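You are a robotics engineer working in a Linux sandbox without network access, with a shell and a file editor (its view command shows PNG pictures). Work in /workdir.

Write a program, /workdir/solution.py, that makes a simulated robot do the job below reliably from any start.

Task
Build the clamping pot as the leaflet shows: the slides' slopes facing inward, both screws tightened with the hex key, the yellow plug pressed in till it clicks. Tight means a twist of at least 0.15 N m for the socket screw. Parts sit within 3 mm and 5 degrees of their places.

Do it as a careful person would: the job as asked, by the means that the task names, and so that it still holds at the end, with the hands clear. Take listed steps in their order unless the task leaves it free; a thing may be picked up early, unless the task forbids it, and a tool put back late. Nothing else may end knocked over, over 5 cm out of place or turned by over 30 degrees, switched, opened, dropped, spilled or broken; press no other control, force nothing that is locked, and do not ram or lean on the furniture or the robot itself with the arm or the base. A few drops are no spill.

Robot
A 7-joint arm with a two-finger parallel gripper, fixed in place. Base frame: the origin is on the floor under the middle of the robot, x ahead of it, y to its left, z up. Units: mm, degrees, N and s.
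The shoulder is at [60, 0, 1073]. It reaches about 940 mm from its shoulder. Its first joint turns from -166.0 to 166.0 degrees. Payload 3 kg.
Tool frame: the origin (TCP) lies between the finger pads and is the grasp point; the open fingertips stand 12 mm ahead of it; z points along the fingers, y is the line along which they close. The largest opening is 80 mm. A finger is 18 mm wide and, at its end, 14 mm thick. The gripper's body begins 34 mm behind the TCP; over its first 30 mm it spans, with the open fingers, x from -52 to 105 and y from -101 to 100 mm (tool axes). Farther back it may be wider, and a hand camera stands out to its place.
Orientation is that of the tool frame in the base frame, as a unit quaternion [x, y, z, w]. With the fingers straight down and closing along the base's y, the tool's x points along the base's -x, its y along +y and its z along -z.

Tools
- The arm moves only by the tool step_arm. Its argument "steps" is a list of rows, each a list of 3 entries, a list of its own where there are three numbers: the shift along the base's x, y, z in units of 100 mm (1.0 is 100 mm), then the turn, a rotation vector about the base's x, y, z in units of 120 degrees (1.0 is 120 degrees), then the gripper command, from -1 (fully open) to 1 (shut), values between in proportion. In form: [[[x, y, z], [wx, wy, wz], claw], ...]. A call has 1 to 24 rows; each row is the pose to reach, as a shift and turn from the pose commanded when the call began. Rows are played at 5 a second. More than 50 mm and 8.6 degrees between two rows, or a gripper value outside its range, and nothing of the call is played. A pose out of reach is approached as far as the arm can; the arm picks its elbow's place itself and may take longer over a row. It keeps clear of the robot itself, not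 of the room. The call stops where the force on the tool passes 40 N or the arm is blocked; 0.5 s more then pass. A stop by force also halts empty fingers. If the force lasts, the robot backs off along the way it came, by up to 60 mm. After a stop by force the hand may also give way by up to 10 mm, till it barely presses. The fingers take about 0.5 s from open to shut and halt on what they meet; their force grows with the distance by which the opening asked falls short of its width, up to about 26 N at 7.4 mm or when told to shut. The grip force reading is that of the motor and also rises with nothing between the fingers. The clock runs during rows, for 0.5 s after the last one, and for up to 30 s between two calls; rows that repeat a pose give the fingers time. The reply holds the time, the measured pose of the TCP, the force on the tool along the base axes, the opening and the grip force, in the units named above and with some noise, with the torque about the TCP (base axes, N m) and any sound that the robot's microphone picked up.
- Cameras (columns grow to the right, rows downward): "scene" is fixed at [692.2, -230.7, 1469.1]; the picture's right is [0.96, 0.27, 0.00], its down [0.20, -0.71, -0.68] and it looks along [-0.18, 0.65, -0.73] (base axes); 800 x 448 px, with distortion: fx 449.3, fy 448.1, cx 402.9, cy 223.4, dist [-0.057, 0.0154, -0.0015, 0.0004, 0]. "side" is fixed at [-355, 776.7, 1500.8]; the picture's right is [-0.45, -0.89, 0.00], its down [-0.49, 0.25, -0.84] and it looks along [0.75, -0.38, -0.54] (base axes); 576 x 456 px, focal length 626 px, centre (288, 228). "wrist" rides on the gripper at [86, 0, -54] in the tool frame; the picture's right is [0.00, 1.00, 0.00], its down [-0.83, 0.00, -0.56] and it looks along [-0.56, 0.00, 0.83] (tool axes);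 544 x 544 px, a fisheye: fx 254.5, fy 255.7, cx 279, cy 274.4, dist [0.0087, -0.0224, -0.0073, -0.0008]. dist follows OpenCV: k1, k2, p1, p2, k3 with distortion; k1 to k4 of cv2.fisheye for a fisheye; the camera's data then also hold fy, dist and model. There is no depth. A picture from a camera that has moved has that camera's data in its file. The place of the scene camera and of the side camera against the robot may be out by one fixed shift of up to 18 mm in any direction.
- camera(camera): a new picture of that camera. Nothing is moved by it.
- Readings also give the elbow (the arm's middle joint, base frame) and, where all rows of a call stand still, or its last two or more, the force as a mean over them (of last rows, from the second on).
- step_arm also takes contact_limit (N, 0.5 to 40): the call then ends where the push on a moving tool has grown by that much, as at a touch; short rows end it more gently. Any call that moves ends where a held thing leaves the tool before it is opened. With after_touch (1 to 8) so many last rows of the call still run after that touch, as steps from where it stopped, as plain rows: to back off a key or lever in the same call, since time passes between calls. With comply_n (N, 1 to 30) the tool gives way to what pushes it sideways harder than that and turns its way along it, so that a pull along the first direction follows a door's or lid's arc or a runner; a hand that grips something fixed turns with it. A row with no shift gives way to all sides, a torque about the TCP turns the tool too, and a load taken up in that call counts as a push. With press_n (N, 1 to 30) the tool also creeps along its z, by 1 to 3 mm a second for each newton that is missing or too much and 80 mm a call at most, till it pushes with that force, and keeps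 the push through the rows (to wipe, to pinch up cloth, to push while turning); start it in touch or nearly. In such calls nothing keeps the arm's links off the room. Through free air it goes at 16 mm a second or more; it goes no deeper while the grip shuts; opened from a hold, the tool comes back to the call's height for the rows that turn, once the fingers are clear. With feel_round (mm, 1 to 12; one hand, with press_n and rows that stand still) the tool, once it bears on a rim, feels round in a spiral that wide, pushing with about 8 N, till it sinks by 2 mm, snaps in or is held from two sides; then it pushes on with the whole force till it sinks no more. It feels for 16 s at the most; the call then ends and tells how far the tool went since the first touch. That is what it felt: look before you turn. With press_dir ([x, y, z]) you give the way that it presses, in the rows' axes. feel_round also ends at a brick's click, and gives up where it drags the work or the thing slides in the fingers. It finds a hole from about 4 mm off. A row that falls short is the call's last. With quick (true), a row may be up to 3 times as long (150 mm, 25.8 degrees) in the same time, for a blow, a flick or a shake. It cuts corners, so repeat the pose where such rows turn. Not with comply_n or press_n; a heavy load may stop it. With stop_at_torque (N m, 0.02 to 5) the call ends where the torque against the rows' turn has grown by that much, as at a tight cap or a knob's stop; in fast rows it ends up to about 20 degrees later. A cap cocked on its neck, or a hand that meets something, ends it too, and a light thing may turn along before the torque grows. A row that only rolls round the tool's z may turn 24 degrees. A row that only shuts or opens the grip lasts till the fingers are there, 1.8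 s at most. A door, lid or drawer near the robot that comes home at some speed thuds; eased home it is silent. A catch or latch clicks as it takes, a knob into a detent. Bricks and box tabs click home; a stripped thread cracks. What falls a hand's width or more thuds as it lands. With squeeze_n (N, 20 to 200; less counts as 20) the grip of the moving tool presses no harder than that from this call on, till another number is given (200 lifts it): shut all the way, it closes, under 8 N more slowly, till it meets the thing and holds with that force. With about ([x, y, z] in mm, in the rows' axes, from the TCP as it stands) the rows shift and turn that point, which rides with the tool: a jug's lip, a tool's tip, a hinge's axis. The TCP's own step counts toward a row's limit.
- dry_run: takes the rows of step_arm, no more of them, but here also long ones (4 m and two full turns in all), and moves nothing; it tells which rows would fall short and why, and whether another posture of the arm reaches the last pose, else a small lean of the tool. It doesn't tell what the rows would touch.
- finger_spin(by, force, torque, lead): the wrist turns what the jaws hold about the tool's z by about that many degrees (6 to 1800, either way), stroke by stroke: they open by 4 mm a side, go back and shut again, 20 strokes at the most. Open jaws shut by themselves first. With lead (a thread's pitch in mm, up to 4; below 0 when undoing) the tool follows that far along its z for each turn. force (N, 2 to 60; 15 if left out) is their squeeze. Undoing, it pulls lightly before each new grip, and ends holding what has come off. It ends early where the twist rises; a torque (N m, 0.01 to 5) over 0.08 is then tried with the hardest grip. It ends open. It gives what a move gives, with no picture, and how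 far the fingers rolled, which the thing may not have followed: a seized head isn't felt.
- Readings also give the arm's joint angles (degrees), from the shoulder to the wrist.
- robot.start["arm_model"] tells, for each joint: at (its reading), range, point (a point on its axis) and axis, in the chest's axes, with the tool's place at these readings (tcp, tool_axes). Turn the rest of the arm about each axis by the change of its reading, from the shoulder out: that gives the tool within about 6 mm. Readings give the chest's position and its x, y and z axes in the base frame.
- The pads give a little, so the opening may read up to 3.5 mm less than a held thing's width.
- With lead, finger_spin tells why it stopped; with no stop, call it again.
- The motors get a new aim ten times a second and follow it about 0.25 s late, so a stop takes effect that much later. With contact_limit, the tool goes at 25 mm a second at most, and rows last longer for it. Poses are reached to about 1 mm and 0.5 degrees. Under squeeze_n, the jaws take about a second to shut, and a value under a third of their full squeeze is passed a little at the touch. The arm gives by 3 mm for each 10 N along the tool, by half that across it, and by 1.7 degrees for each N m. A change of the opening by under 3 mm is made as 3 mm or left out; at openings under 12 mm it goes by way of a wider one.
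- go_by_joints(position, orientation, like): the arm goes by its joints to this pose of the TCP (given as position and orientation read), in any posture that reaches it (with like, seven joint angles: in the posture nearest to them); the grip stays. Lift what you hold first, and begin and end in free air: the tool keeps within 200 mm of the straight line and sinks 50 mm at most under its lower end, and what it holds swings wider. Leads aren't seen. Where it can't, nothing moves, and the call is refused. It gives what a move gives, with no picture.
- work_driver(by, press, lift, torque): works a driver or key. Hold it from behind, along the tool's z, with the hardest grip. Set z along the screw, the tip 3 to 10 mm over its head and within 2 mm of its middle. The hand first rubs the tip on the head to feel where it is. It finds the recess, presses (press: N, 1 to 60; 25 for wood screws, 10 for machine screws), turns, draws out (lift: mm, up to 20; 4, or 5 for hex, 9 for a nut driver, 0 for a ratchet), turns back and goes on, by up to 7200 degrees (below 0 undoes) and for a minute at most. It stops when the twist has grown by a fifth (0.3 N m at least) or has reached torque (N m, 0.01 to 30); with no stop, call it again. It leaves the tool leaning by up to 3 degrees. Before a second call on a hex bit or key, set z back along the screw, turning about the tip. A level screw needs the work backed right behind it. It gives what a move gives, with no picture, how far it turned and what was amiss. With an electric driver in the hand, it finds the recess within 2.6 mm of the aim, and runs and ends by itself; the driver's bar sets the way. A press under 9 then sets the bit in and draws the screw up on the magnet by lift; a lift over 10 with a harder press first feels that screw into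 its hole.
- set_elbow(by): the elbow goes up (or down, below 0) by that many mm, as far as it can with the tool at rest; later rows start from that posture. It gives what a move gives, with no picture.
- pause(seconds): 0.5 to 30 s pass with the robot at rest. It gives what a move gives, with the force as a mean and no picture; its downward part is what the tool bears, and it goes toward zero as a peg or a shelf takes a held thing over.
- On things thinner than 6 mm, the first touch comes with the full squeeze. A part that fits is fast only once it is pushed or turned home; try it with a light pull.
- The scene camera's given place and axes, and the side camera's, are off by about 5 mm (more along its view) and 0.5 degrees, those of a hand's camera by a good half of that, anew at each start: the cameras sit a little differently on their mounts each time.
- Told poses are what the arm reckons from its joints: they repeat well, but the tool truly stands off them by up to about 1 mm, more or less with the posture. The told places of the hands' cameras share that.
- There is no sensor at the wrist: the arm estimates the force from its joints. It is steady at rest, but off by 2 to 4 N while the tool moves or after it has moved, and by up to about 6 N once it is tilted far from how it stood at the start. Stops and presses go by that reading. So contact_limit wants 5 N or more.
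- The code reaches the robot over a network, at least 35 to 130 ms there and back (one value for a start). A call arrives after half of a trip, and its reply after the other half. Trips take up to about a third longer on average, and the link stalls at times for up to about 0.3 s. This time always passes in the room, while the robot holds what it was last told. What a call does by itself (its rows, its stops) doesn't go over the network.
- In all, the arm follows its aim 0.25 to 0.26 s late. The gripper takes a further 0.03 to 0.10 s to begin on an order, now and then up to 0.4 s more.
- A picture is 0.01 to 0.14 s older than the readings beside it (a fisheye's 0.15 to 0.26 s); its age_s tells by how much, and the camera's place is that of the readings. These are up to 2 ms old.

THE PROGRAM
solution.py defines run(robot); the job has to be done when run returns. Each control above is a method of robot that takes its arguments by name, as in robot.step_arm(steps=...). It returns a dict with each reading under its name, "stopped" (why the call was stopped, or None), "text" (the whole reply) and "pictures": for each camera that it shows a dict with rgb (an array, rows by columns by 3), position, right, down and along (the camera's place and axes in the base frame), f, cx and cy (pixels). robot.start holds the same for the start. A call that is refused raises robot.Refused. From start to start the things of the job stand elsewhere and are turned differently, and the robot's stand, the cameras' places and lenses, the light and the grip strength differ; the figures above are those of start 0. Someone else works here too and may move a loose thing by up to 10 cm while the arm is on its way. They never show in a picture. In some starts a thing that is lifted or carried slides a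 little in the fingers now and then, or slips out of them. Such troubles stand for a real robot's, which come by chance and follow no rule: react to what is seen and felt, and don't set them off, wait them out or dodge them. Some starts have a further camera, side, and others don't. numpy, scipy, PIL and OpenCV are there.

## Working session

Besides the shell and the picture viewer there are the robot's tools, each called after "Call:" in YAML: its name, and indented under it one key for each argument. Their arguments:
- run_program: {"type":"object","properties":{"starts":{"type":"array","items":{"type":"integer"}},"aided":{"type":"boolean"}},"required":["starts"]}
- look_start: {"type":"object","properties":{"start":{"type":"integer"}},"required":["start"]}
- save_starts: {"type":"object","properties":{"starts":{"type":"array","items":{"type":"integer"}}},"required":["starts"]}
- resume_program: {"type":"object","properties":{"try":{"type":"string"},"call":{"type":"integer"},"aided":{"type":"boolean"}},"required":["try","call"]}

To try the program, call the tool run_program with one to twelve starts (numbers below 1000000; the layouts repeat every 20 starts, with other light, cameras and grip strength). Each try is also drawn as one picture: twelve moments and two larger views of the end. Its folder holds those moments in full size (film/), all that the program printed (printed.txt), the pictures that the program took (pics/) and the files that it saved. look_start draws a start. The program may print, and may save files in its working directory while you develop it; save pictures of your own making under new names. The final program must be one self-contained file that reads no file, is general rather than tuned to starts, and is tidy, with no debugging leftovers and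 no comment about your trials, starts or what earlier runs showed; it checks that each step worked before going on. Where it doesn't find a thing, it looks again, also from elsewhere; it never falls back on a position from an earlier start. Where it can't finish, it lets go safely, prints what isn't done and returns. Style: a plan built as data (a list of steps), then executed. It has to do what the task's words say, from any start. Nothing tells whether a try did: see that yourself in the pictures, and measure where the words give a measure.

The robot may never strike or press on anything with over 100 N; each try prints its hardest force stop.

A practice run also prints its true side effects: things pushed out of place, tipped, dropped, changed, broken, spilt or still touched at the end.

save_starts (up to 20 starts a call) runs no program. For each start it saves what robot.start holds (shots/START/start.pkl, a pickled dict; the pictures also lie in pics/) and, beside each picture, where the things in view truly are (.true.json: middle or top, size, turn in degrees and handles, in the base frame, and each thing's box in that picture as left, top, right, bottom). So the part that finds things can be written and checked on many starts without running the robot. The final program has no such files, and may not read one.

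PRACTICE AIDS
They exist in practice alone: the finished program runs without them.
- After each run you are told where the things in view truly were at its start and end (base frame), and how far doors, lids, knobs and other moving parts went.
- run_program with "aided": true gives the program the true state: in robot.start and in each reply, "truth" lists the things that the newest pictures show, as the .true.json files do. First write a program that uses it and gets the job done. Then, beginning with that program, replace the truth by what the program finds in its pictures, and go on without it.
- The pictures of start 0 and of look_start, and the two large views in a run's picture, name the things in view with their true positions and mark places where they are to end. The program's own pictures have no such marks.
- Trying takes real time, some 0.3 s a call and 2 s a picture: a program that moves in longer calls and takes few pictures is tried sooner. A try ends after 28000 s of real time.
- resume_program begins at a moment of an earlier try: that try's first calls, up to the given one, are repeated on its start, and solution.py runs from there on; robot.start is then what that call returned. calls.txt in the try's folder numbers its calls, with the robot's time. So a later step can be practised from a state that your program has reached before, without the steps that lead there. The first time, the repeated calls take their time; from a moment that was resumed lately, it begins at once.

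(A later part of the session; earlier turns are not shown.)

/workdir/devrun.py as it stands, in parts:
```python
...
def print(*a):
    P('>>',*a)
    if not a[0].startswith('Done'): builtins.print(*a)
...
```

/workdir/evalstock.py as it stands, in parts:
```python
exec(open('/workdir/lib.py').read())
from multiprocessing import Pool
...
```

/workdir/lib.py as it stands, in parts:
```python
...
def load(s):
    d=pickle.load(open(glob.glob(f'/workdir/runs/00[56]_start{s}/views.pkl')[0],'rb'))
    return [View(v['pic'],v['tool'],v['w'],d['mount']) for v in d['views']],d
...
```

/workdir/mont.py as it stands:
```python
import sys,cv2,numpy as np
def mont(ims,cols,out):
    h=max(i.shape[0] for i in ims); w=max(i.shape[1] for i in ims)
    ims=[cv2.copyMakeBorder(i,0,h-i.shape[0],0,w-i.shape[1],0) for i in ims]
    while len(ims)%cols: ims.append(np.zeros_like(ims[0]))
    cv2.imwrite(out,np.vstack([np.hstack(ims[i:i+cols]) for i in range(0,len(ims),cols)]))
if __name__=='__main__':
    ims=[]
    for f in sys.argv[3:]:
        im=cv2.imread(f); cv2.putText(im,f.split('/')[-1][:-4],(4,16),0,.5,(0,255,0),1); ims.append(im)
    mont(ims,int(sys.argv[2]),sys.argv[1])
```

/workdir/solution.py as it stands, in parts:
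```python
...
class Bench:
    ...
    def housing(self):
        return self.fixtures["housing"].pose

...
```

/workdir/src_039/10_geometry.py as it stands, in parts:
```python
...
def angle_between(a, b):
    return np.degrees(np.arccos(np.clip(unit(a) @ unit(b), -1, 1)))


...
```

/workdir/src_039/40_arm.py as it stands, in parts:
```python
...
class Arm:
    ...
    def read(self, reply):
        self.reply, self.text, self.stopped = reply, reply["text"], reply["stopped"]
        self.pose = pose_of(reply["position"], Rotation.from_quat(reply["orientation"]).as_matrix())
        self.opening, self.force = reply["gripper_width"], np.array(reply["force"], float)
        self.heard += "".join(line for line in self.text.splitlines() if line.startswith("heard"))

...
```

Call:
run_program:
  starts: [194,195,196,197,198,199,200,201,202,203,204,205]
  aided: false

```text
start 194: the program ran to its end; ended at 1475 s after 758 calls; force stops 0; side effects: none; picture: runs/039_start194/film.png
truly, at the start (base frame, mm): pot housing middle [575.0, 348.0, 762.0], turned 69.0 degrees; bronze slide middle [371.0, 460.0, 760.0], turned -47.0 degrees; die spring middle [410.0, 417.0, 760.0], turned 43.0 degrees; bronze slide middle [407.0, 494.0, 760.0], turned -47.0 degrees; die spring middle [447.0, 451.0, 760.0], turned 43.0 degrees; bronze slide middle [412.0, 565.0, 748.0], turned -134.0 degrees; die spring middle [483.0, 485.0, 760.0], turned 43.0 degrees; bronze slide middle [374.0, 541.0, 748.0], turned -136.0 degrees; die spring middle [520.0, 519.0, 760.0], turned 43.0 degrees; centre bush middle [663.0, 167.0, 779.0], turned -39.0 degrees; pot cover middle [755.0, 208.0, 780.0], turned -39.0 degrees; dowel pin middle [601.0, 101.0, 761.0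], turned -39.0 degrees; dowel pin middle [632.0, 76.0, 761.0], turned -39.0 degrees; socket screw middle [629.0, 136.0, 763.0], turned -39.0 degrees; socket screw middle [660.0, 110.0, 763.0], turned -39.0 degrees; chip plug middle [680.0, 37.0, 766.0], turned -39.0 degrees
truly, at the end (base frame, mm): pot housing middle [575.0, 348.0, 762.0], turned 69.0 degrees; bronze slide middle [552.0, 357.0, 785.0], turned 159.0 degrees; die spring middle [558.0, 304.0, 785.0], turned -21.0 degrees; bronze slide middle [566.0, 324.0, 785.0], turned -110.0 degrees; die spring middle [592.0, 393.0, 785.0], turned -21.0 degrees; bronze slide middle [584.0, 373.0, 785.0], turned 69.0 degrees; die spring middle [531.0, 365.0, 785.0], turned -110.0 degrees; bronze slide middle [600.0, 339.0, 785.0], turned -21.0 degrees; die spring middle [620.0, 332.0, 785.0], turned -111.0 degrees; centre bush middle [576.0, 348.0, 787.0], turned 47.0 degrees; pot cover middle [576.0, 348.0, 800.0], turned 69.0 degrees; dowel pin middle [594.0, 306.0, 787.0], turned 35.0 degrees; dowel pin middle [557.0, 390.0, 787.0], turned 35.0 degrees; socket screw middle [617.0, 367.0, 794.0], turned -104.0 degrees; socket screw middle [533.0, 329.0, 794.0], turned -94.0 degrees; chip plug middle [576.0, 348.0, 818.0], turned -25.0 degrees
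Done: find the parts.
Done: put the bush into the bore.
Done: put the slides into the channels, slopes inward.
Done: put the springs behind the slides.
Done: put the pins into the green holes.
Done: put the cover on the pins.
Done: put the screws into their holes.
Done: tighten both screws with the hex key.
Done: put the key back.
Done: put the plug into the cover.
Done: press the plug in till it clicks.
Done: leave the key as it stood.

start 195: the program ran to its end; ended at 1991 s after 949 calls; force stops 0; side effects: none; picture: runs/039_start195/film.png
truly, at the start (base frame, mm): pot housing middle [462.0, 526.0, 762.0], turned -57.0 degrees; bronze slide middle [293.0, 636.0, 760.0], turned -55.0 degrees; die spring middle [328.0, 614.0, 760.0], turned 54.0 degrees; bronze slide middle [293.0, 699.0, 760.0], turned 173.0 degrees; die spring middle [358.0, 655.0, 760.0], turned 54.0 degrees; bronze slide middle [340.0, 729.0, 760.0], turned -36.0 degrees; die spring middle [387.0, 695.0, 760.0], turned 54.0 degrees; bronze slide middle [369.0, 770.0, 760.0], turned -36.0 degrees; die spring middle [416.0, 736.0, 760.0], turned 54.0 degrees; centre bush middle [561.0, 391.0, 779.0], turned -45.0 degrees; pot cover middle [656.0, 423.0, 780.0], turned -45.0 degrees; dowel pin middle [451.0, 345.0, 755.0], turned 105.0 degrees; dowel pin middle [471.0, 300.0, 755.0], turned -172.0 degrees; socket screw middle [523.0, 363.0, 763.0], turned -45.0 degrees; socket screw middle [667.0, 291.0, 745.0], turned -3.0 degrees; chip plug middle [564.0, 260.0, 766.0], turned -45.0 degrees
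truly, at the end (base frame, mm): pot housing middle [462.0, 526.0, 762.0], turned -57.0 degrees; bronze slide middle [484.0, 541.0, 785.0], turned 33.0 degrees; die spring middle [423.0, 500.0, 785.0], turned -57.0 degrees; bronze slide middle [448.0, 548.0, 785.0], turned 123.0 degrees; die spring middle [489.0, 487.0, 785.0], turned 34.0 degrees; bronze slide middle [477.0, 505.0, 785.0], turned -56.0 degrees; die spring middle [436.0, 566.0, 785.0], turned 33.0 degrees; bronze slide middle [441.0, 512.0, 785.0], turned -147.0 degrees; die spring middle [502.0, 552.0, 785.0], turned 123.0 degrees; centre bush middle [463.0, 526.0, 787.0], turned -121.0 degrees; pot cover middle [462.0, 526.0, 800.0], turned -56.0 degrees; dowel pin middle [417.0, 536.0, 787.0], turned 132.0 degrees; dowel pin middle [507.0, 517.0, 787.0], turned -47.0 degrees; socket screw middle [472.0, 571.0, 794.0], turned -154.0 degrees; socket screw middle [453.0, 481.0, 794.0], turned -179.0 degrees; chip plug middle [462.0, 526.0, 818.0], turned -11.0 degrees
Done: find the parts.
Done: put the bush into the bore.
Mishap: no slide could be taken.
Done: free the hand.
Done: find the parts.
Done: put the slides into the channels, slopes inward.
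Done: put the springs behind the slides.
Done: put the pins into the green holes.
Done: put the cover on the pins.
Done: put the screws into their holes.
Mishap: the key has swung in the fingers.
Done: free the hand.
Mishap: the key slipped out.
Done: free the hand.
Done: find the parts.
Done: tighten both screws with the hex key.
Done: put the key back.
Done: put the plug into the cover.
Done: press the plug in till it clicks.
Done: leave the key as it stood.

start 196: the program ran to its end; ended at 1503 s after 737 calls; force stops 0; side effects: none; picture: runs/039_start196/film.png
truly, at the start (base frame, mm): pot housing middle [597.0, 448.0, 762.0], turned 57.0 degrees; bronze slide middle [384.0, 580.0, 760.0], turned -80.0 degrees; die spring middle [427.0, 515.0, 760.0], turned 43.0 degrees; bronze slide middle [424.0, 592.0, 760.0], turned -46.0 degrees; die spring middle [464.0, 550.0, 760.0], turned 43.0 degrees; bronze slide middle [460.0, 626.0, 760.0], turned -46.0 degrees; die spring middle [500.0, 584.0, 760.0], turned 43.0 degrees; bronze slide middle [479.0, 691.0, 760.0], turned 68.0 degrees; die spring middle [536.0, 619.0, 760.0], turned 43.0 degrees; centre bush middle [667.0, 285.0, 779.0], turned -45.0 degrees; pot cover middle [762.0, 317.0, 780.0], turned -45.0 degrees; dowel pin middle [620.0, 301.0, 755.0], turned -90.0 degrees; dowel pin middle [553.0, 223.0, 755.0], turned 54.0 degrees; socket screw middle [629.0, 257.0, 763.0], turned -45.0 degrees; socket screw middle [658.0, 229.0, 763.0], turned -45.0 degrees; chip plug middle [676.0, 96.0, 754.0], turned 33.0 degrees
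truly, at the end (base frame, mm): pot housing middle [597.0, 448.0, 762.0], turned 57.0 degrees; bronze slide middle [575.0, 463.0, 785.0], turned 146.0 degrees; die spring middle [636.0, 422.0, 785.0], turned 57.0 degrees; bronze slide middle [618.0, 434.0, 785.0], turned -33.0 degrees; die spring middle [622.0, 488.0, 785.0], turned -33.0 degrees; bronze slide middle [582.0, 426.0, 785.0], turned -124.0 degrees; die spring middle [570.0, 408.0, 785.0], turned -33.0 degrees; bronze slide middle [611.0, 470.0, 785.0], turned 57.0 degrees; die spring middle [557.0, 475.0, 785.0], turned -124.0 degrees; centre bush middle [597.0, 448.0, 787.0], turned -34.0 degrees; pot cover middle [597.0, 448.0, 800.0], turned 56.0 degrees; dowel pin middle [588.0, 493.0, 787.0], turned -114.0 degrees; dowel pin middle [606.0, 403.0, 787.0], turned 146.0 degrees; socket screw middle [552.0, 439.0, 794.0], turned -130.0 degrees; socket screw middle [642.0, 457.0, 794.0], turned -113.0 degrees; chip plug middle [597.0, 448.0, 819.0], turned -13.0 degrees
Done: find the parts.
Done: put the bush into the bore.
Done: put the slides into the channels, slopes inward.
Done: put the springs behind the slides.
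Done: put the pins into the green holes.
Done: put the cover on the pins.
Done: put the screws into their holes.
Done: tighten both screws with the hex key.
Done: put the key back.
Done: put the plug into the cover.
Done: press the plug in till it clicks.
Done: leave the key as it stood.

start 197: the program ran to its end; ended at 1499 s after 775 calls; force stops 0; side effects: none; picture: runs/039_start197/film.png
truly, at the start (base frame, mm): pot housing middle [567.0, 418.0, 762.0], turned -57.0 degrees; bronze slide middle [465.0, 634.0, 760.0], turned 154.0 degrees; die spring middle [416.0, 489.0, 760.0], turned 45.0 degrees; bronze slide middle [369.0, 525.0, 760.0], turned 107.0 degrees; die spring middle [451.0, 525.0, 760.0], turned 45.0 degrees; bronze slide middle [446.0, 601.0, 760.0], turned -45.0 degrees; die spring middle [487.0, 560.0, 760.0], turned 45.0 degrees; bronze slide middle [373.0, 610.0, 751.0], turned -47.0 degrees; die spring middle [522.0, 595.0, 760.0], turned 45.0 degrees; centre bush middle [667.0, 285.0, 779.0], turned -45.0 degrees; pot cover middle [762.0, 317.0, 780.0], turned -45.0 degrees; dowel pin middle [603.0, 165.0, 755.0], turned -57.0 degrees; dowel pin middle [634.0, 140.0, 755.0], turned -127.0 degrees; socket screw middle [629.0, 257.0, 763.0], turned -45.0 degrees; socket screw middle [730.0, 154.0, 745.0], turned -17.0 degrees; chip plug middle [670.0, 154.0, 766.0], turned -45.0 degrees
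truly, at the end (base frame, mm): pot housing middle [567.0, 418.0, 762.0], turned -57.0 degrees; bronze slide middle [553.0, 440.0, 785.0], turned 124.0 degrees; die spring middle [607.0, 444.0, 785.0], turned -57.0 degrees; bronze slide middle [589.0, 432.0, 785.0], turned 33.0 degrees; die spring middle [593.0, 379.0, 785.0], turned 33.0 degrees; bronze slide middle [545.0, 404.0, 785.0], turned -147.0 degrees; die spring middle [528.0, 392.0, 785.0], turned -57.0 degrees; bronze slide middle [581.0, 397.0, 785.0], turned -56.0 degrees; die spring middle [541.0, 458.0, 785.0], turned 33.0 degrees; centre bush middle [567.0, 418.0, 787.0], turned -56.0 degrees; pot cover middle [567.0, 418.0, 800.0], turned -57.0 degrees; dowel pin middle [522.0, 428.0, 787.0], turned -116.0 degrees; dowel pin middle [612.0, 409.0, 787.0], turned -3.0 degrees; socket screw middle [577.0, 463.0, 794.0], turned -157.0 degrees; socket screw middle [557.0, 373.0, 794.0], turned 141.0 degrees; chip plug middle [567.0, 418.0, 818.0], turned -22.0 degrees
Done: find the parts.
Done: put the bush into the bore.
Done: put the slides into the channels, slopes inward.
Done: put the springs behind the slides.
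Done: put the pins into the green holes.
Done: put the cover on the pins.
Done: put the screws into their holes.
Done: tighten both screws with the hex key.
Done: put the key back.
Done: put the plug into the cover.
Done: press the plug in till it clicks.
Done: leave the key as it stood.

start 198: the program ran to its end; ended at 1680 s after 793 calls; force stops 0; side effects: none; picture: runs/039_start198/film.png
truly, at the start (base frame, mm): pot housing middle [559.0, 486.0, 762.0], turned 148.0 degrees; bronze slide middle [336.0, 555.0, 760.0], turned 135.0 degrees; die spring middle [384.0, 552.0, 760.0], turned 56.0 degrees; bronze slide middle [360.0, 613.0, 760.0], turned -89.0 degrees; die spring middle [412.0, 594.0, 760.0], turned 56.0 degrees; bronze slide middle [392.0, 668.0, 760.0], turned -34.0 degrees; die spring middle [440.0, 635.0, 760.0], turned 56.0 degrees; bronze slide middle [443.0, 705.0, 760.0], turned -101.0 degrees; die spring middle [468.0, 677.0, 760.0], turned 56.0 degrees; centre bush middle [631.0, 320.0, 779.0], turned -45.0 degrees; pot cover middle [727.0, 352.0, 780.0], turned -45.0 degrees; dowel pin middle [552.0, 299.0, 755.0], turned 131.0 degrees; dowel pin middle [586.0, 342.0, 755.0], turned -110.0 degrees; socket screw middle [651.0, 399.0, 745.0], turned -26.0 degrees; socket screw middle [803.0, 285.0, 745.0], turned -53.0 degrees; chip plug middle [571.0, 181.0, 749.0], turned -145.0 degrees
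truly, at the end (base frame, mm): pot housing middle [559.0, 486.0, 762.0], turned 148.0 degrees; bronze slide middle [573.0, 508.0, 785.0], turned 57.0 degrees; die spring middle [600.0, 461.0, 785.0], turned 58.0 degrees; bronze slide middle [537.0, 500.0, 785.0], turned 148.0 degrees; die spring middle [519.0, 512.0, 785.0], turned 58.0 degrees; bronze slide middle [545.0, 464.0, 785.0], turned -123.0 degrees; die spring middle [534.0, 445.0, 785.0], turned -32.0 degrees; bronze slide middle [581.0, 472.0, 785.0], turned -32.0 degrees; die spring middle [585.0, 526.0, 785.0], turned -33.0 degrees; centre bush middle [559.0, 485.0, 787.0], turned -38.0 degrees; pot cover middle [560.0, 485.0, 800.0], turned -32.0 degrees; dowel pin middle [604.0, 496.0, 787.0], turned 15.0 degrees; dowel pin middle [515.0, 475.0, 787.0], turned -56.0 degrees; socket screw middle [570.0, 441.0, 794.0], turned 139.0 degrees; socket screw middle [549.0, 531.0, 794.0], turned -14.0 degrees; chip plug middle [560.0, 485.0, 818.0], turned -120.0 degrees
Done: find the parts.
Done: put the bush into the bore.
Done: put the slides into the channels, slopes inward.
Done: put the springs behind the slides.
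Done: put the pins into the green holes.
Done: put the cover on the pins.
Done: put the screws into their holes.
Done: tighten both screws with the hex key.
Done: put the key back.
Done: put the plug into the cover.
Done: press the plug in till it clicks.
Done: leave the key as it stood.

start 199: the program ran to its end; ended at 1536 s after 801 calls; force stops 0; side effects: none; picture: runs/039_start199/film.png
truly, at the start (base frame, mm): pot housing middle [485.0, 411.0, 762.0], turned -49.0 degrees; bronze slide middle [308.0, 599.0, 748.0], turned -142.0 degrees; die spring middle [348.0, 482.0, 760.0], turned 46.0 degrees; bronze slide middle [344.0, 546.0, 760.0], turned -127.0 degrees; die spring middle [383.0, 518.0, 760.0], turned 46.0 degrees; bronze slide middle [333.0, 619.0, 748.0], turned 77.0 degrees; die spring middle [418.0, 554.0, 760.0], turned 46.0 degrees; bronze slide middle [402.0, 688.0, 748.0], turned -33.0 degrees; die spring middle [452.0, 590.0, 760.0], turned 46.0 degrees; centre bush middle [596.0, 285.0, 779.0], turned -45.0 degrees; pot cover middle [692.0, 317.0, 780.0], turned -45.0 degrees; dowel pin middle [575.0, 329.0, 755.0], turned -80.0 degrees; dowel pin middle [544.0, 295.0, 755.0], turned -44.0 degrees; socket screw middle [559.0, 257.0, 763.0], turned -45.0 degrees; socket screw middle [761.0, 249.0, 745.0], turned -157.0 degrees; chip plug middle [600.0, 154.0, 766.0], turned -45.0 degrees
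truly, at the end (base frame, mm): pot housing middle [485.0, 411.0, 762.0], turned -49.0 degrees; bronze slide middle [468.0, 431.0, 785.0], turned 131.0 degrees; die spring middle [449.0, 379.0, 786.0], turned -49.0 degrees; bronze slide middle [465.0, 393.0, 785.0], turned -138.0 degrees; die spring middle [516.0, 375.0, 785.0], turned 42.0 degrees; bronze slide middle [504.0, 428.0, 785.0], turned 42.0 degrees; die spring middle [453.0, 447.0, 785.0], turned 41.0 degrees; bronze slide middle [502.0, 391.0, 785.0], turned -48.0 degrees; die spring middle [521.0, 442.0, 785.0], turned -49.0 degrees; centre bush middle [485.0, 411.0, 787.0], turned -42.0 degrees; pot cover middle [485.0, 410.0, 800.0], turned -49.0 degrees; dowel pin middle [531.0, 408.0, 787.0], turned 141.0 degrees; dowel pin middle [439.0, 414.0, 787.0], turned 3.0 degrees; socket screw middle [488.0, 457.0, 794.0], turned -166.0 degrees; socket screw middle [482.0, 365.0, 794.0], turned -179.0 degrees; chip plug middle [485.0, 410.0, 819.0], turned -17.0 degrees
Done: find the parts.
Done: put the bush into the bore.
Done: put the slides into the channels, slopes inward.
Done: put the springs behind the slides.
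Done: put the pins into the green holes.
Done: put the cover on the pins.
Done: put the screws into their holes.
Done: tighten both screws with the hex key.
Done: put the key back.
Done: put the plug into the cover.
Done: press the plug in till it clicks.
Done: leave the key as it stood.

start 200: the program ran to its end; ended at 1642 s after 757 calls; force stops 0; side effects: none; picture: runs/039_start200/film.png
truly, at the start (base frame, mm): pot housing middle [621.0, 444.0, 762.0], turned -44.0 degrees; bronze slide middle [428.0, 595.0, 760.0], turned -149.0 degrees; die spring middle [387.0, 491.0, 760.0], turned 28.0 degrees; bronze slide middle [385.0, 585.0, 760.0], turned -141.0 degrees; die spring middle [431.0, 515.0, 760.0], turned 28.0 degrees; bronze slide middle [456.0, 621.0, 760.0], turned -96.0 degrees; die spring middle [475.0, 539.0, 760.0], turned 28.0 degrees; bronze slide middle [518.0, 617.0, 760.0], turned 63.0 degrees; die spring middle [519.0, 563.0, 760.0], turned 28.0 degrees; centre bush middle [667.0, 285.0, 779.0], turned -45.0 degrees; pot cover middle [762.0, 317.0, 780.0], turned -45.0 degrees; dowel pin middle [623.0, 304.0, 755.0], turned 97.0 degrees; dowel pin middle [626.0, 198.0, 761.0], turned -45.0 degrees; socket screw middle [626.0, 143.0, 745.0], turned 132.0 degrees; socket screw middle [658.0, 229.0, 763.0], turned -45.0 degrees; chip plug middle [669.0, 85.0, 749.0], turned -130.0 degrees
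truly, at the end (base frame, mm): pot housing middle [621.0, 444.0, 762.0], turned -44.0 degrees; bronze slide middle [602.0, 462.0, 785.0], turned 136.0 degrees; die spring middle [587.0, 477.0, 785.0], turned 46.0 degrees; bronze slide middle [640.0, 427.0, 785.0], turned -44.0 degrees; die spring middle [588.0, 410.0, 785.0], turned -44.0 degrees; bronze slide middle [603.0, 425.0, 785.0], turned -134.0 degrees; die spring middle [655.0, 411.0, 785.0], turned 46.0 degrees; bronze slide middle [639.0, 463.0, 785.0], turned 46.0 degrees; die spring middle [654.0, 478.0, 785.0], turned -44.0 degrees; centre bush middle [621.0, 444.0, 787.0], turned -44.0 degrees; pot cover middle [621.0, 444.0, 800.0], turned -44.0 degrees; dowel pin middle [575.0, 443.0, 787.0], turned 148.0 degrees; socket screw middle [622.0, 398.0, 794.0], turned 129.0 degrees; socket screw middle [620.0, 490.0, 794.0], turned -73.0 degrees; chip plug middle [621.0, 444.0, 818.0], turned -162.0 degrees; orange hex key middle [708.0, 192.0, 799.0], turned -135.0 degrees
Done: find the parts.
Done: put the bush into the bore.
Done: put the slides into the channels, slopes inward.
Done: put the springs behind the slides.
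Done: put the pins into the green holes.
Done: put the cover on the pins.
Done: put the screws into their holes.
Done: tighten both screws with the hex key.
Done: put the key back.
Done: put the plug into the cover.
Done: press the plug in till it clicks.
Done: leave the key as it stood.

start 201: the program ran to its end; ended at 1610 s after 833 calls; force stops 0; side effects: none; picture: runs/039_start201/film.png
truly, at the start (base frame, mm): pot housing middle [569.0, 396.0, 762.0], turned -44.0 degrees; bronze slide middle [399.0, 607.0, 760.0], turned -44.0 degrees; die spring middle [394.0, 462.0, 760.0], turned 47.0 degrees; bronze slide middle [340.0, 571.0, 748.0], turned 41.0 degrees; die spring middle [428.0, 499.0, 760.0], turned 47.0 degrees; bronze slide middle [419.0, 575.0, 760.0], turned -43.0 degrees; die spring middle [461.0, 536.0, 760.0], turned 47.0 degrees; bronze slide middle [510.0, 509.0, 748.0], turned 61.0 degrees; die spring middle [495.0, 572.0, 760.0], turned 47.0 degrees; centre bush middle [631.0, 250.0, 779.0], turned -45.0 degrees; pot cover middle [727.0, 281.0, 780.0], turned -45.0 degrees; dowel pin middle [651.0, 329.0, 755.0], turned 143.0 degrees; dowel pin middle [590.0, 56.0, 755.0], turned 175.0 degrees; socket screw middle [522.0, 197.0, 745.0], turned 51.0 degrees; socket screw middle [798.0, 227.0, 745.0], turned -73.0 degrees; chip plug middle [635.0, 119.0, 766.0], turned -45.0 degrees
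truly, at the end (base frame, mm): pot housing middle [569.0, 396.0, 762.0], turned -44.0 degrees; bronze slide middle [587.0, 378.0, 785.0], turned -44.0 degrees; die spring middle [603.0, 363.0, 785.0], turned 46.0 degrees; bronze slide middle [587.0, 414.0, 785.0], turned 46.0 degrees; die spring middle [601.0, 430.0, 785.0], turned -44.0 degrees; bronze slide middle [551.0, 377.0, 785.0], turned -133.0 degrees; die spring middle [535.0, 362.0, 785.0], turned -43.0 degrees; bronze slide middle [550.0, 414.0, 785.0], turned 136.0 degrees; die spring middle [535.0, 429.0, 785.0], turned -134.0 degrees; centre bush middle [569.0, 396.0, 787.0], turned 24.0 degrees; pot cover middle [569.0, 396.0, 800.0], turned -44.0 degrees; dowel pin middle [523.0, 395.0, 787.0], turned -170.0 degrees; dowel pin middle [615.0, 396.0, 787.0], turned 151.0 degrees; socket screw middle [570.0, 350.0, 794.0], turned 173.0 degrees; chip plug middle [569.0, 396.0, 819.0], turned -31.0 degrees; orange hex key middle [672.0, 156.0, 800.0], turned -135.0 degrees
Done: find the parts.
Done: put the bush into the bore.
Done: put the slides into the channels, slopes inward.
Done: put the springs behind the slides.
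Done: put the pins into the green holes.
Done: put the cover on the pins.
Done: put the screws into their holes.
Done: tighten both screws with the hex key.
Done: put the key back.
Done: put the plug into the cover.
Done: press the plug in till it clicks.
Done: leave the key as it stood.

start 202: the program ran to its end; ended at 1542 s after 793 calls; force stops 0; side effects: none; picture: runs/039_start202/film.png
truly, at the start (base frame, mm): pot housing middle [548.0, 380.0, 762.0], turned 130.0 degrees; bronze slide middle [401.0, 556.0, 760.0], turned -43.0 degrees; die spring middle [396.0, 460.0, 760.0], turned 52.0 degrees; bronze slide middle [363.0, 490.0, 760.0], turned -72.0 degrees; die spring middle [427.0, 500.0, 760.0], turned 52.0 degrees; bronze slide middle [337.0, 533.0, 760.0], turned -142.0 degrees; die spring middle [457.0, 539.0, 760.0], turned 52.0 degrees; bronze slide middle [463.0, 658.0, 748.0], turned -34.0 degrees; die spring middle [488.0, 579.0, 760.0], turned 52.0 degrees; centre bush middle [630.0, 259.0, 779.0], turned -44.0 degrees; pot cover middle [725.0, 292.0, 780.0], turned -44.0 degrees; dowel pin middle [562.0, 199.0, 761.0], turned -44.0 degrees; dowel pin middle [549.0, 235.0, 755.0], turned -127.0 degrees; socket screw middle [593.0, 231.0, 763.0], turned -44.0 degrees; socket screw middle [621.0, 203.0, 763.0], turned -44.0 degrees; chip plug middle [635.0, 128.0, 766.0], turned -44.0 degrees
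truly, at the end (base frame, mm): pot housing middle [548.0, 380.0, 762.0], turned 130.0 degrees; bronze slide middle [528.0, 363.0, 785.0], turned -140.0 degrees; die spring middle [512.0, 349.0, 785.0], turned -50.0 degrees; bronze slide middle [565.0, 360.0, 785.0], turned -50.0 degrees; die spring middle [579.0, 343.0, 785.0], turned 40.0 degrees; bronze slide middle [568.0, 396.0, 785.0], turned 40.0 degrees; die spring middle [584.0, 410.0, 785.0], turned -50.0 degrees; bronze slide middle [532.0, 400.0, 785.0], turned 130.0 degrees; die spring middle [517.0, 416.0, 785.0], turned 40.0 degrees; centre bush middle [548.0, 380.0, 787.0], turned 40.0 degrees; pot cover middle [548.0, 380.0, 800.0], turned -50.0 degrees; dowel pin middle [594.0, 376.0, 787.0], turned -84.0 degrees; dowel pin middle [502.0, 384.0, 787.0], turned 176.0 degrees; socket screw middle [552.0, 426.0, 794.0], turned -59.0 degrees; socket screw middle [544.0, 334.0, 794.0], turned -69.0 degrees; chip plug middle [548.0, 380.0, 818.0], turned -31.0 degrees
Done: find the parts.
Done: put the bush into the bore.
Done: put the slides into the channels, slopes inward.
Done: put the springs behind the slides.
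Done: put the pins into the green holes.
Done: put the cover on the pins.
Done: put the screws into their holes.
Done: tighten both screws with the hex key.
Done: put the key back.
Done: put the plug into the cover.
Done: press the plug in till it clicks.
Done: leave the key as it stood.

start 203: the program ran to its end; ended at 1766 s after 947 calls; force stops 0; side effects: none; picture: runs/039_start203/film.png
truly, at the start (base frame, mm): pot housing middle [528.0, 511.0, 762.0], turned -45.0 degrees; bronze slide middle [319.0, 694.0, 748.0], turned 129.0 degrees; die spring middle [356.0, 558.0, 760.0], turned 45.0 degrees; bronze slide middle [343.0, 615.0, 760.0], turned -171.0 degrees; die spring middle [392.0, 594.0, 760.0], turned 45.0 degrees; bronze slide middle [384.0, 648.0, 760.0], turned 141.0 degrees; die spring middle [427.0, 629.0, 760.0], turned 45.0 degrees; bronze slide middle [388.0, 762.0, 746.0], turned 84.0 degrees; die spring middle [462.0, 665.0, 760.0], turned 45.0 degrees; centre bush middle [596.0, 356.0, 779.0], turned -45.0 degrees; pot cover middle [692.0, 387.0, 780.0], turned -45.0 degrees; dowel pin middle [540.0, 227.0, 755.0], turned 171.0 degrees; dowel pin middle [581.0, 403.0, 755.0], turned -8.0 degrees; socket screw middle [591.0, 137.0, 745.0], turned -161.0 degrees; socket screw middle [718.0, 282.0, 745.0], turned -20.0 degrees; chip plug middle [600.0, 225.0, 766.0], turned -45.0 degrees
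truly, at the end (base frame, mm): pot housing middle [528.0, 511.0, 762.0], turned -45.0 degrees; bronze slide middle [546.0, 492.0, 785.0], turned -45.0 degrees; die spring middle [494.0, 545.0, 785.0], turned 45.0 degrees; bronze slide middle [509.0, 492.0, 785.0], turned -134.0 degrees; die spring middle [494.0, 477.0, 786.0], turned -45.0 degrees; bronze slide middle [546.0, 530.0, 785.0], turned 45.0 degrees; die spring middle [562.0, 476.0, 785.0], turned 46.0 degrees; bronze slide middle [509.0, 529.0, 785.0], turned 135.0 degrees; die spring middle [561.0, 545.0, 785.0], turned -45.0 degrees; centre bush middle [527.0, 511.0, 787.0], turned -32.0 degrees; pot cover middle [527.0, 511.0, 800.0], turned -45.0 degrees; dowel pin middle [482.0, 511.0, 787.0], turned 125.0 degrees; socket screw middle [528.0, 465.0, 794.0], turned -177.0 degrees; socket screw middle [528.0, 557.0, 794.0], turned 154.0 degrees; chip plug middle [527.0, 511.0, 818.0], turned -19.0 degrees; orange hex key middle [638.0, 262.0, 799.0], turned -135.0 degrees
Done: find the parts.
Done: put the bush into the bore.
Mishap: no slide could be taken.
Done: free the hand.
Done: find the parts.
Done: put the slides into the channels, slopes inward.
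Done: put the springs behind the slides.
Done: put the pins into the green holes.
Done: put the cover on the pins.
Done: put the screws into their holes.
Done: tighten both screws with the hex key.
Done: put the key back.
Done: put the plug into the cover.
Done: press the plug in till it clicks.
Done: leave the key as it stood.

start 204: the program ran to its end; ended at 1712 s after 884 calls; force stops 0; side effects: none; picture: runs/039_start204/film.png
truly, at the start (base frame, mm): pot housing middle [518.0, 492.0, 762.0], turned 67.0 degrees; bronze slide middle [355.0, 627.0, 760.0], turned -45.0 degrees; die spring middle [385.0, 599.0, 760.0], turned 45.0 degrees; bronze slide middle [324.0, 658.0, 760.0], turned 120.0 degrees; die spring middle [421.0, 635.0, 760.0], turned 45.0 degrees; bronze slide middle [415.0, 754.0, 760.0], turned -45.0 degrees; die spring middle [456.0, 670.0, 760.0], turned 45.0 degrees; bronze slide middle [464.0, 627.0, 760.0], turned 159.0 degrees; die spring middle [491.0, 706.0, 760.0], turned 45.0 degrees; centre bush middle [632.0, 391.0, 779.0], turned -45.0 degrees; pot cover middle [727.0, 423.0, 780.0], turned -45.0 degrees; dowel pin middle [687.0, 552.0, 755.0], turned -45.0 degrees; dowel pin middle [534.0, 312.0, 755.0], turned 94.0 degrees; socket screw middle [594.0, 363.0, 763.0], turned -45.0 degrees; socket screw middle [622.0, 335.0, 763.0], turned -45.0 degrees; chip plug middle [635.0, 260.0, 766.0], turned -45.0 degrees
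truly, at the end (base frame, mm): pot housing middle [518.0, 492.0, 762.0], turned 67.0 degrees; bronze slide middle [507.0, 468.0, 785.0], turned -113.0 degrees; die spring middle [475.0, 511.0, 785.0], turned 67.0 degrees; bronze slide middle [528.0, 516.0, 785.0], turned 67.0 degrees; die spring middle [537.0, 536.0, 785.0], turned -23.0 degrees; bronze slide middle [542.0, 482.0, 785.0], turned -23.0 degrees; die spring middle [562.0, 474.0, 785.0], turned 67.0 degrees; bronze slide middle [494.0, 503.0, 785.0], turned 157.0 degrees; die spring middle [499.0, 449.0, 785.0], turned 157.0 degrees; centre bush middle [518.0, 493.0, 787.0], turned 44.0 degrees; pot cover middle [518.0, 493.0, 800.0], turned 67.0 degrees; dowel pin middle [501.0, 535.0, 787.0], turned 13.0 degrees; dowel pin middle [535.0, 450.0, 787.0], turned 164.0 degrees; socket screw middle [561.0, 510.0, 794.0], turned -176.0 degrees; socket screw middle [475.0, 475.0, 794.0], turned -106.0 degrees; chip plug middle [518.0, 493.0, 818.0], turned -4.0 degrees
Done: find the parts.
Done: put the bush into the bore.
Mishap: stopped in row 3: the held thing left the tool; the commanded pose is now the measured one.
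Done: free the hand.
Done: find the parts.
Done: put the slides into the channels, slopes inward.
Done: put the springs behind the slides.
Done: put the pins into the green holes.
Mishap: stopped in row 4: the held thing left the tool; the commanded pose is now the measured one.
Done: free the hand.
Done: find the parts.
Done: put the cover on the pins.
Done: put the screws into their holes.
Done: tighten both screws with the hex key.
Done: put the key back.
Done: put the plug into the cover.
Done: press the plug in till it clicks.
Done: leave the key as it stood.

start 205: the program ran to its end; ended at 1641 s after 841 calls; force stops 0; side effects: none; picture: runs/039_start205/film.png
truly, at the start (base frame, mm): pot housing middle [453.0, 540.0, 762.0], turned -46.0 degrees; bronze slide middle [326.0, 672.0, 760.0], turned 25.0 degrees; die spring middle [274.0, 560.0, 760.0], turned 44.0 degrees; bronze slide middle [216.0, 610.0, 760.0], turned 86.0 degrees; die spring middle [310.0, 595.0, 760.0], turned 44.0 degrees; bronze slide middle [255.0, 669.0, 760.0], turned 46.0 degrees; die spring middle [345.0, 631.0, 760.0], turned 44.0 degrees; bronze slide middle [335.0, 745.0, 760.0], turned 71.0 degrees; die spring middle [380.0, 666.0, 760.0], turned 44.0 degrees; centre bush middle [525.0, 356.0, 779.0], turned -45.0 degrees; pot cover middle [621.0, 387.0, 780.0], turned -45.0 degrees; dowel pin middle [470.0, 235.0, 755.0], turned -100.0 degrees; dowel pin middle [559.0, 455.0, 755.0], turned -145.0 degrees; socket screw middle [406.0, 303.0, 745.0], turned 51.0 degrees; socket screw middle [700.0, 330.0, 745.0], turned 48.0 degrees; chip plug middle [529.0, 225.0, 766.0], turned -45.0 degrees
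truly, at the end (base frame, mm): pot housing middle [453.0, 540.0, 762.0], turned -46.0 degrees; bronze slide middle [471.0, 558.0, 785.0], turned 44.0 degrees; die spring middle [418.0, 507.0, 785.0], turned -46.0 degrees; bronze slide middle [434.0, 522.0, 785.0], turned -136.0 degrees; die spring middle [420.0, 574.0, 785.0], turned 44.0 degrees; bronze slide middle [471.0, 522.0, 785.0], turned -46.0 degrees; die spring middle [485.0, 506.0, 785.0], turned 44.0 degrees; bronze slide middle [435.0, 559.0, 785.0], turned 134.0 degrees; die spring middle [486.0, 573.0, 785.0], turned -46.0 degrees; centre bush middle [452.0, 540.0, 787.0], turned -24.0 degrees; pot cover middle [453.0, 540.0, 800.0], turned -46.0 degrees; dowel pin middle [407.0, 541.0, 788.0], turned -147.0 degrees; dowel pin middle [499.0, 539.0, 787.0], turned 81.0 degrees; socket screw middle [454.0, 586.0, 794.0], turned 20.0 degrees; socket screw middle [452.0, 494.0, 794.0], turned 145.0 degrees; chip plug middle [452.0, 539.0, 819.0], turned -14.0 degrees
Done: find the parts.
Mishap: the bush slipped out.
Done: free the hand.
Done: find the parts.
Done: put the bush into the bore.
Done: put the slides into the channels, slopes inward.
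Done: put the springs behind the slides.
Done: put the pins into the green holes.
Done: put the cover on the pins.
Done: put the screws into their holes.
Done: tighten both screws with the hex key.
Done: put the key back.
Done: put the plug into the cover.
Done: press the plug in till it clicks.
Done: leave the key as it stood.
```

```bash
cd /workdir && cp cand_039.py good_039.py && cat > /tmp/m.py <<'E'
import numpy as np
# start: housing(x,y,yaw), slides(x,y,yaw), springs(x,y,yaw), bush, cover, pins, screws, plug
D={194:((575,348,69),[(552,357,159),(566,324,-110),(584,373,69),(600,339,-21)],[(558,304,-21),(592,393,-21),(531,365,-110),(620,332,-111)],[(576,348)]*3,[(594,306),(557,390)],[(617,367),(533,329)]),
195:((462,526,-57),[(484,541,33),(448,548,123),(477,505,-56),(441,512,-147)],[(423,500,-57),(489,487,34),(436,566,33),(502,552,123)],[(463,526),(462,526)],[(417,536),(507,517)],[(472,571),(453,481)]),
196:((597,448,57),[(575,463,146),(618,434,-33),(582,426,-124),(611,470,57)],[(636,422,57),(622,488,-33),(570,408,-33),(557,475,-124)],[(597,448)],[(588,493),(606,403)],[(552,439),(642,457)]),
197:((567,418,-57),[(553,440,124),(589,432,33),(545,404,-147),(581,397,-56)],[(607,444,-57),(593,379,33),(528,392,-57),(541,458,33)],[(567,418)],[(522,428),(612,409)],[(577,463),(557,373)]),
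198:((559,486,148),[(573,508,57),(537,500,148),(545,464,-123),(581,472,-32)],[(600,461,58),(519,512,58),(534,445,-32),(585,526,-33)],[(559,485),(560,485)],[(604,496),(515,475)],[(570,441),(549,531)]),
199:((485,411,-49),[(468,431,131),(465,393,-138),(504,428,42),(502,391,-48)],[(449,379,-49),(516,375,42),(453,447,41),(521,442,-49)],[(485,411),(485,410)],[(531,408),(439,414)],[(488,457),(482,365)]),
200:((621,444,-44),[(602,462,136),(640,427,-44),(603,425,-134),(639,463,46)],[(587,477,46),(588,410,-44),(655,411,46),(654,478,-44)],[(621,444)],[(575,443)],[(622,398),(620,490)]),
201:((569,396,-44),[(587,378,-44),(587,414,46),(551,377,-133),(550,414,136)],[(603,363,46),(601,430,-44),(535,362,-43),(535,429,-134)],[(569,396)],[(523,395),(615,396)],[(570,350)]),
202:((548,380,130),[(528,363,-140),(565,360,-50),(568,396,40),(532,400,130)],[(512,349,-50),(579,343,40),(584,410,-50),(517,416,40)],[(548,380)],[(594,376),(502,384)],[(552,426),(544,334)]),
203:((528,511,-45),[(546,492,-45),(509,492,-134),(546,530,45),(509,529,135)],[(494,545,45),(494,477,-45),(562,476,46),(561,545,-45)],[(527,511)],[(482,511)],[(528,465),(528,557)]),
204:((518,492,67),[(507,468,-113),(528,516,67),(542,482,-23),(494,503,157)],[(475,511,67),(537,536,-23),(562,474,67),(499,449,157)],[(518,493)],[(501,535),(535,450)],[(561,510),(475,475)]),
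205:((453,540,-46),[(471,558,44),(434,522,-136),(471,522,-46),(435,559,134)],[(418,507,-46),(420,574,44),(485,506,44),(486,573,-46)],[(452,540),(453,540),(452,539)],[(407,541),(499,539)],[(454,586),(452,494)])}
w=lambda a,p:(a+p/2)%p-p/2
lv=lambda a:np.array([np.cos(np.radians(a)),np.sin(np.radians(a))])
for s,(H,sl,sp,mid,pins,scr) in D.items():
    c=np.array(H[:2]); off=[];ang=[]
    for L,r,q,p in((sl,25.9,0,360),(sp,47.9,90,180)):
        for x,y,a in L:
            k=min((H[2]+90*i for i in range(4)),key=lambda k:np.linalg.norm(c+r*lv(k)-(x,y)))
            off.append(np.linalg.norm(c+r*lv(k)-(x,y))); ang.append(abs(w(a-k-q,p)))
    off+=[np.linalg.norm(c-m) for m in mid]
    for L,b in((pins,45),(scr,135)): off+=[min(np.linalg.norm(c+45.96*lv(H[2]+b+t)-p) for t in(0,180)) for p in L]
    print(s,'max off %.1f mm, max turn %.0f'%(max(off),max(ang)))
E
python3 /tmp/m.py; ls runs/039_start200/film; cmp solution.py cand_039.py && echo same
```

```text
194 max off 1.2 mm, max turn 1
195 max off 1.5 mm, max turn 1
196 max off 1.2 mm, max turn 1
197 max off 1.2 mm, max turn 1
198 max off 1.4 mm, max turn 1
199 max off 1.1 mm, max turn 1
200 max off 1.1 mm, max turn 0
201 max off 1.4 mm, max turn 1
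202 max off 1.1 mm, max turn 0
203 max off 1.1 mm, max turn 1
204 max off 1.1 mm, max turn 0
205 max off 1.5 mm, max turn 0
00_0s.png
01_42s.png
02_110s.png
03_164s.png
04_232s.png
05_369s.png
06_505s.png
07_774s.png
08_944s.png
09_1165s.png
10_1460s.png
11_1642s.png
same
```

```bash
cd /workdir && cat > /tmp/e.py <<'E'
import glob,json,cv2,numpy as np
exec(open('/workdir/lib.py').read())
C={200:(621,444),201:(569,396),203:(528,511),204:(518,492)}
rows=[]
for s,c in C.items():
    files=sorted(glob.glob(f'runs/039_start{s}/pics/*_wrist.json'),key=lambda f:int(f.split('/')[-1].split('_')[0]))
    q=np.array([*c,810.]); good=[]
    for f in files:
        p=json.load(open(f)); e=np.array(p['position'])
        if np.linalg.norm(q-e)<200 and angle_between(q-e,np.array(p['along']))<14: good.append(f)
    ims=[]
    for f in good[-3:]:
        im=cv2.imread(f[:-4]+'png'); im=np.clip(im[110:430,120:440]*1.4,0,255).astype(np.uint8)
        cv2.putText(im,f'{s} {f.split("/")[-1][:4]}',(4,16),0,.5,(0,0,255),1); ims.append(im)
    rows.append(np.vstack(ims))
cv2.imwrite('/tmp/e.png',np.hstack(rows))
E
python3 /tmp/e.py
```

```text
(no output)
```

View /tmp/e.png

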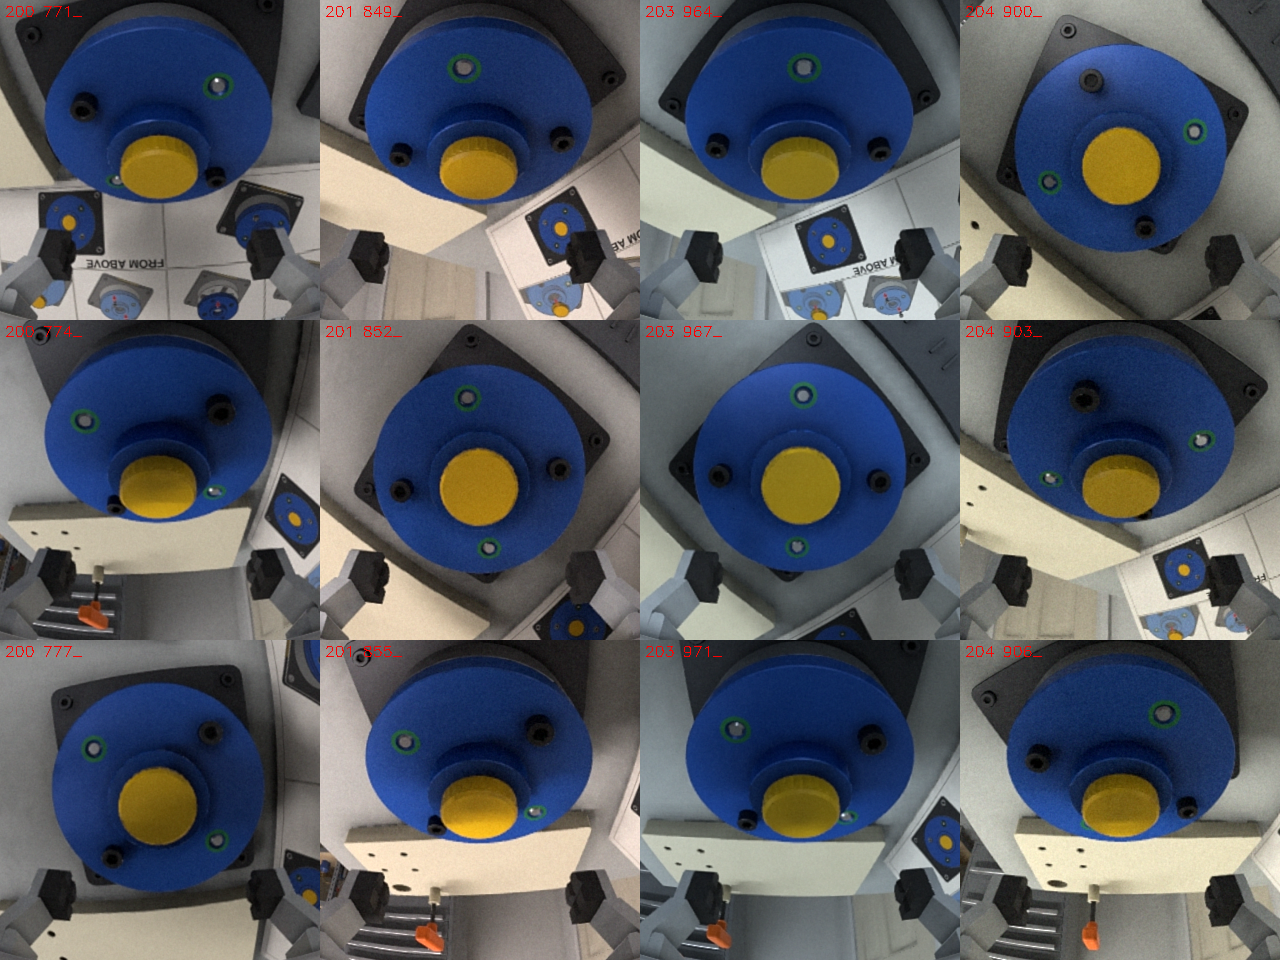

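```bash
cd /workdir && cmp solution.py runs/039_start205/solution.py && echo "identical to the file that ran"; ls resume.json 2>&1; grep -cE "open\(|pickle|json|imread|truth" solution.py; grep -h Mishap runs/039_*/printed.txt | sort | uniq -c
```

```text
identical to the file that ran
ls: cannot access 'resume.json': No such file or directory
0
      2 Mishap: no slide could be taken.
      1 Mishap: stopped in row 3: the held thing left the tool; the commanded pose is now the measured one.
      1 Mishap: stopped in row 4: the held thing left the tool; the commanded pose is now the measured one.
      1 Mishap: the bush slipped out.
      1 Mishap: the key has swung in the fingers.
      1 Mishap: the key slipped out.
```

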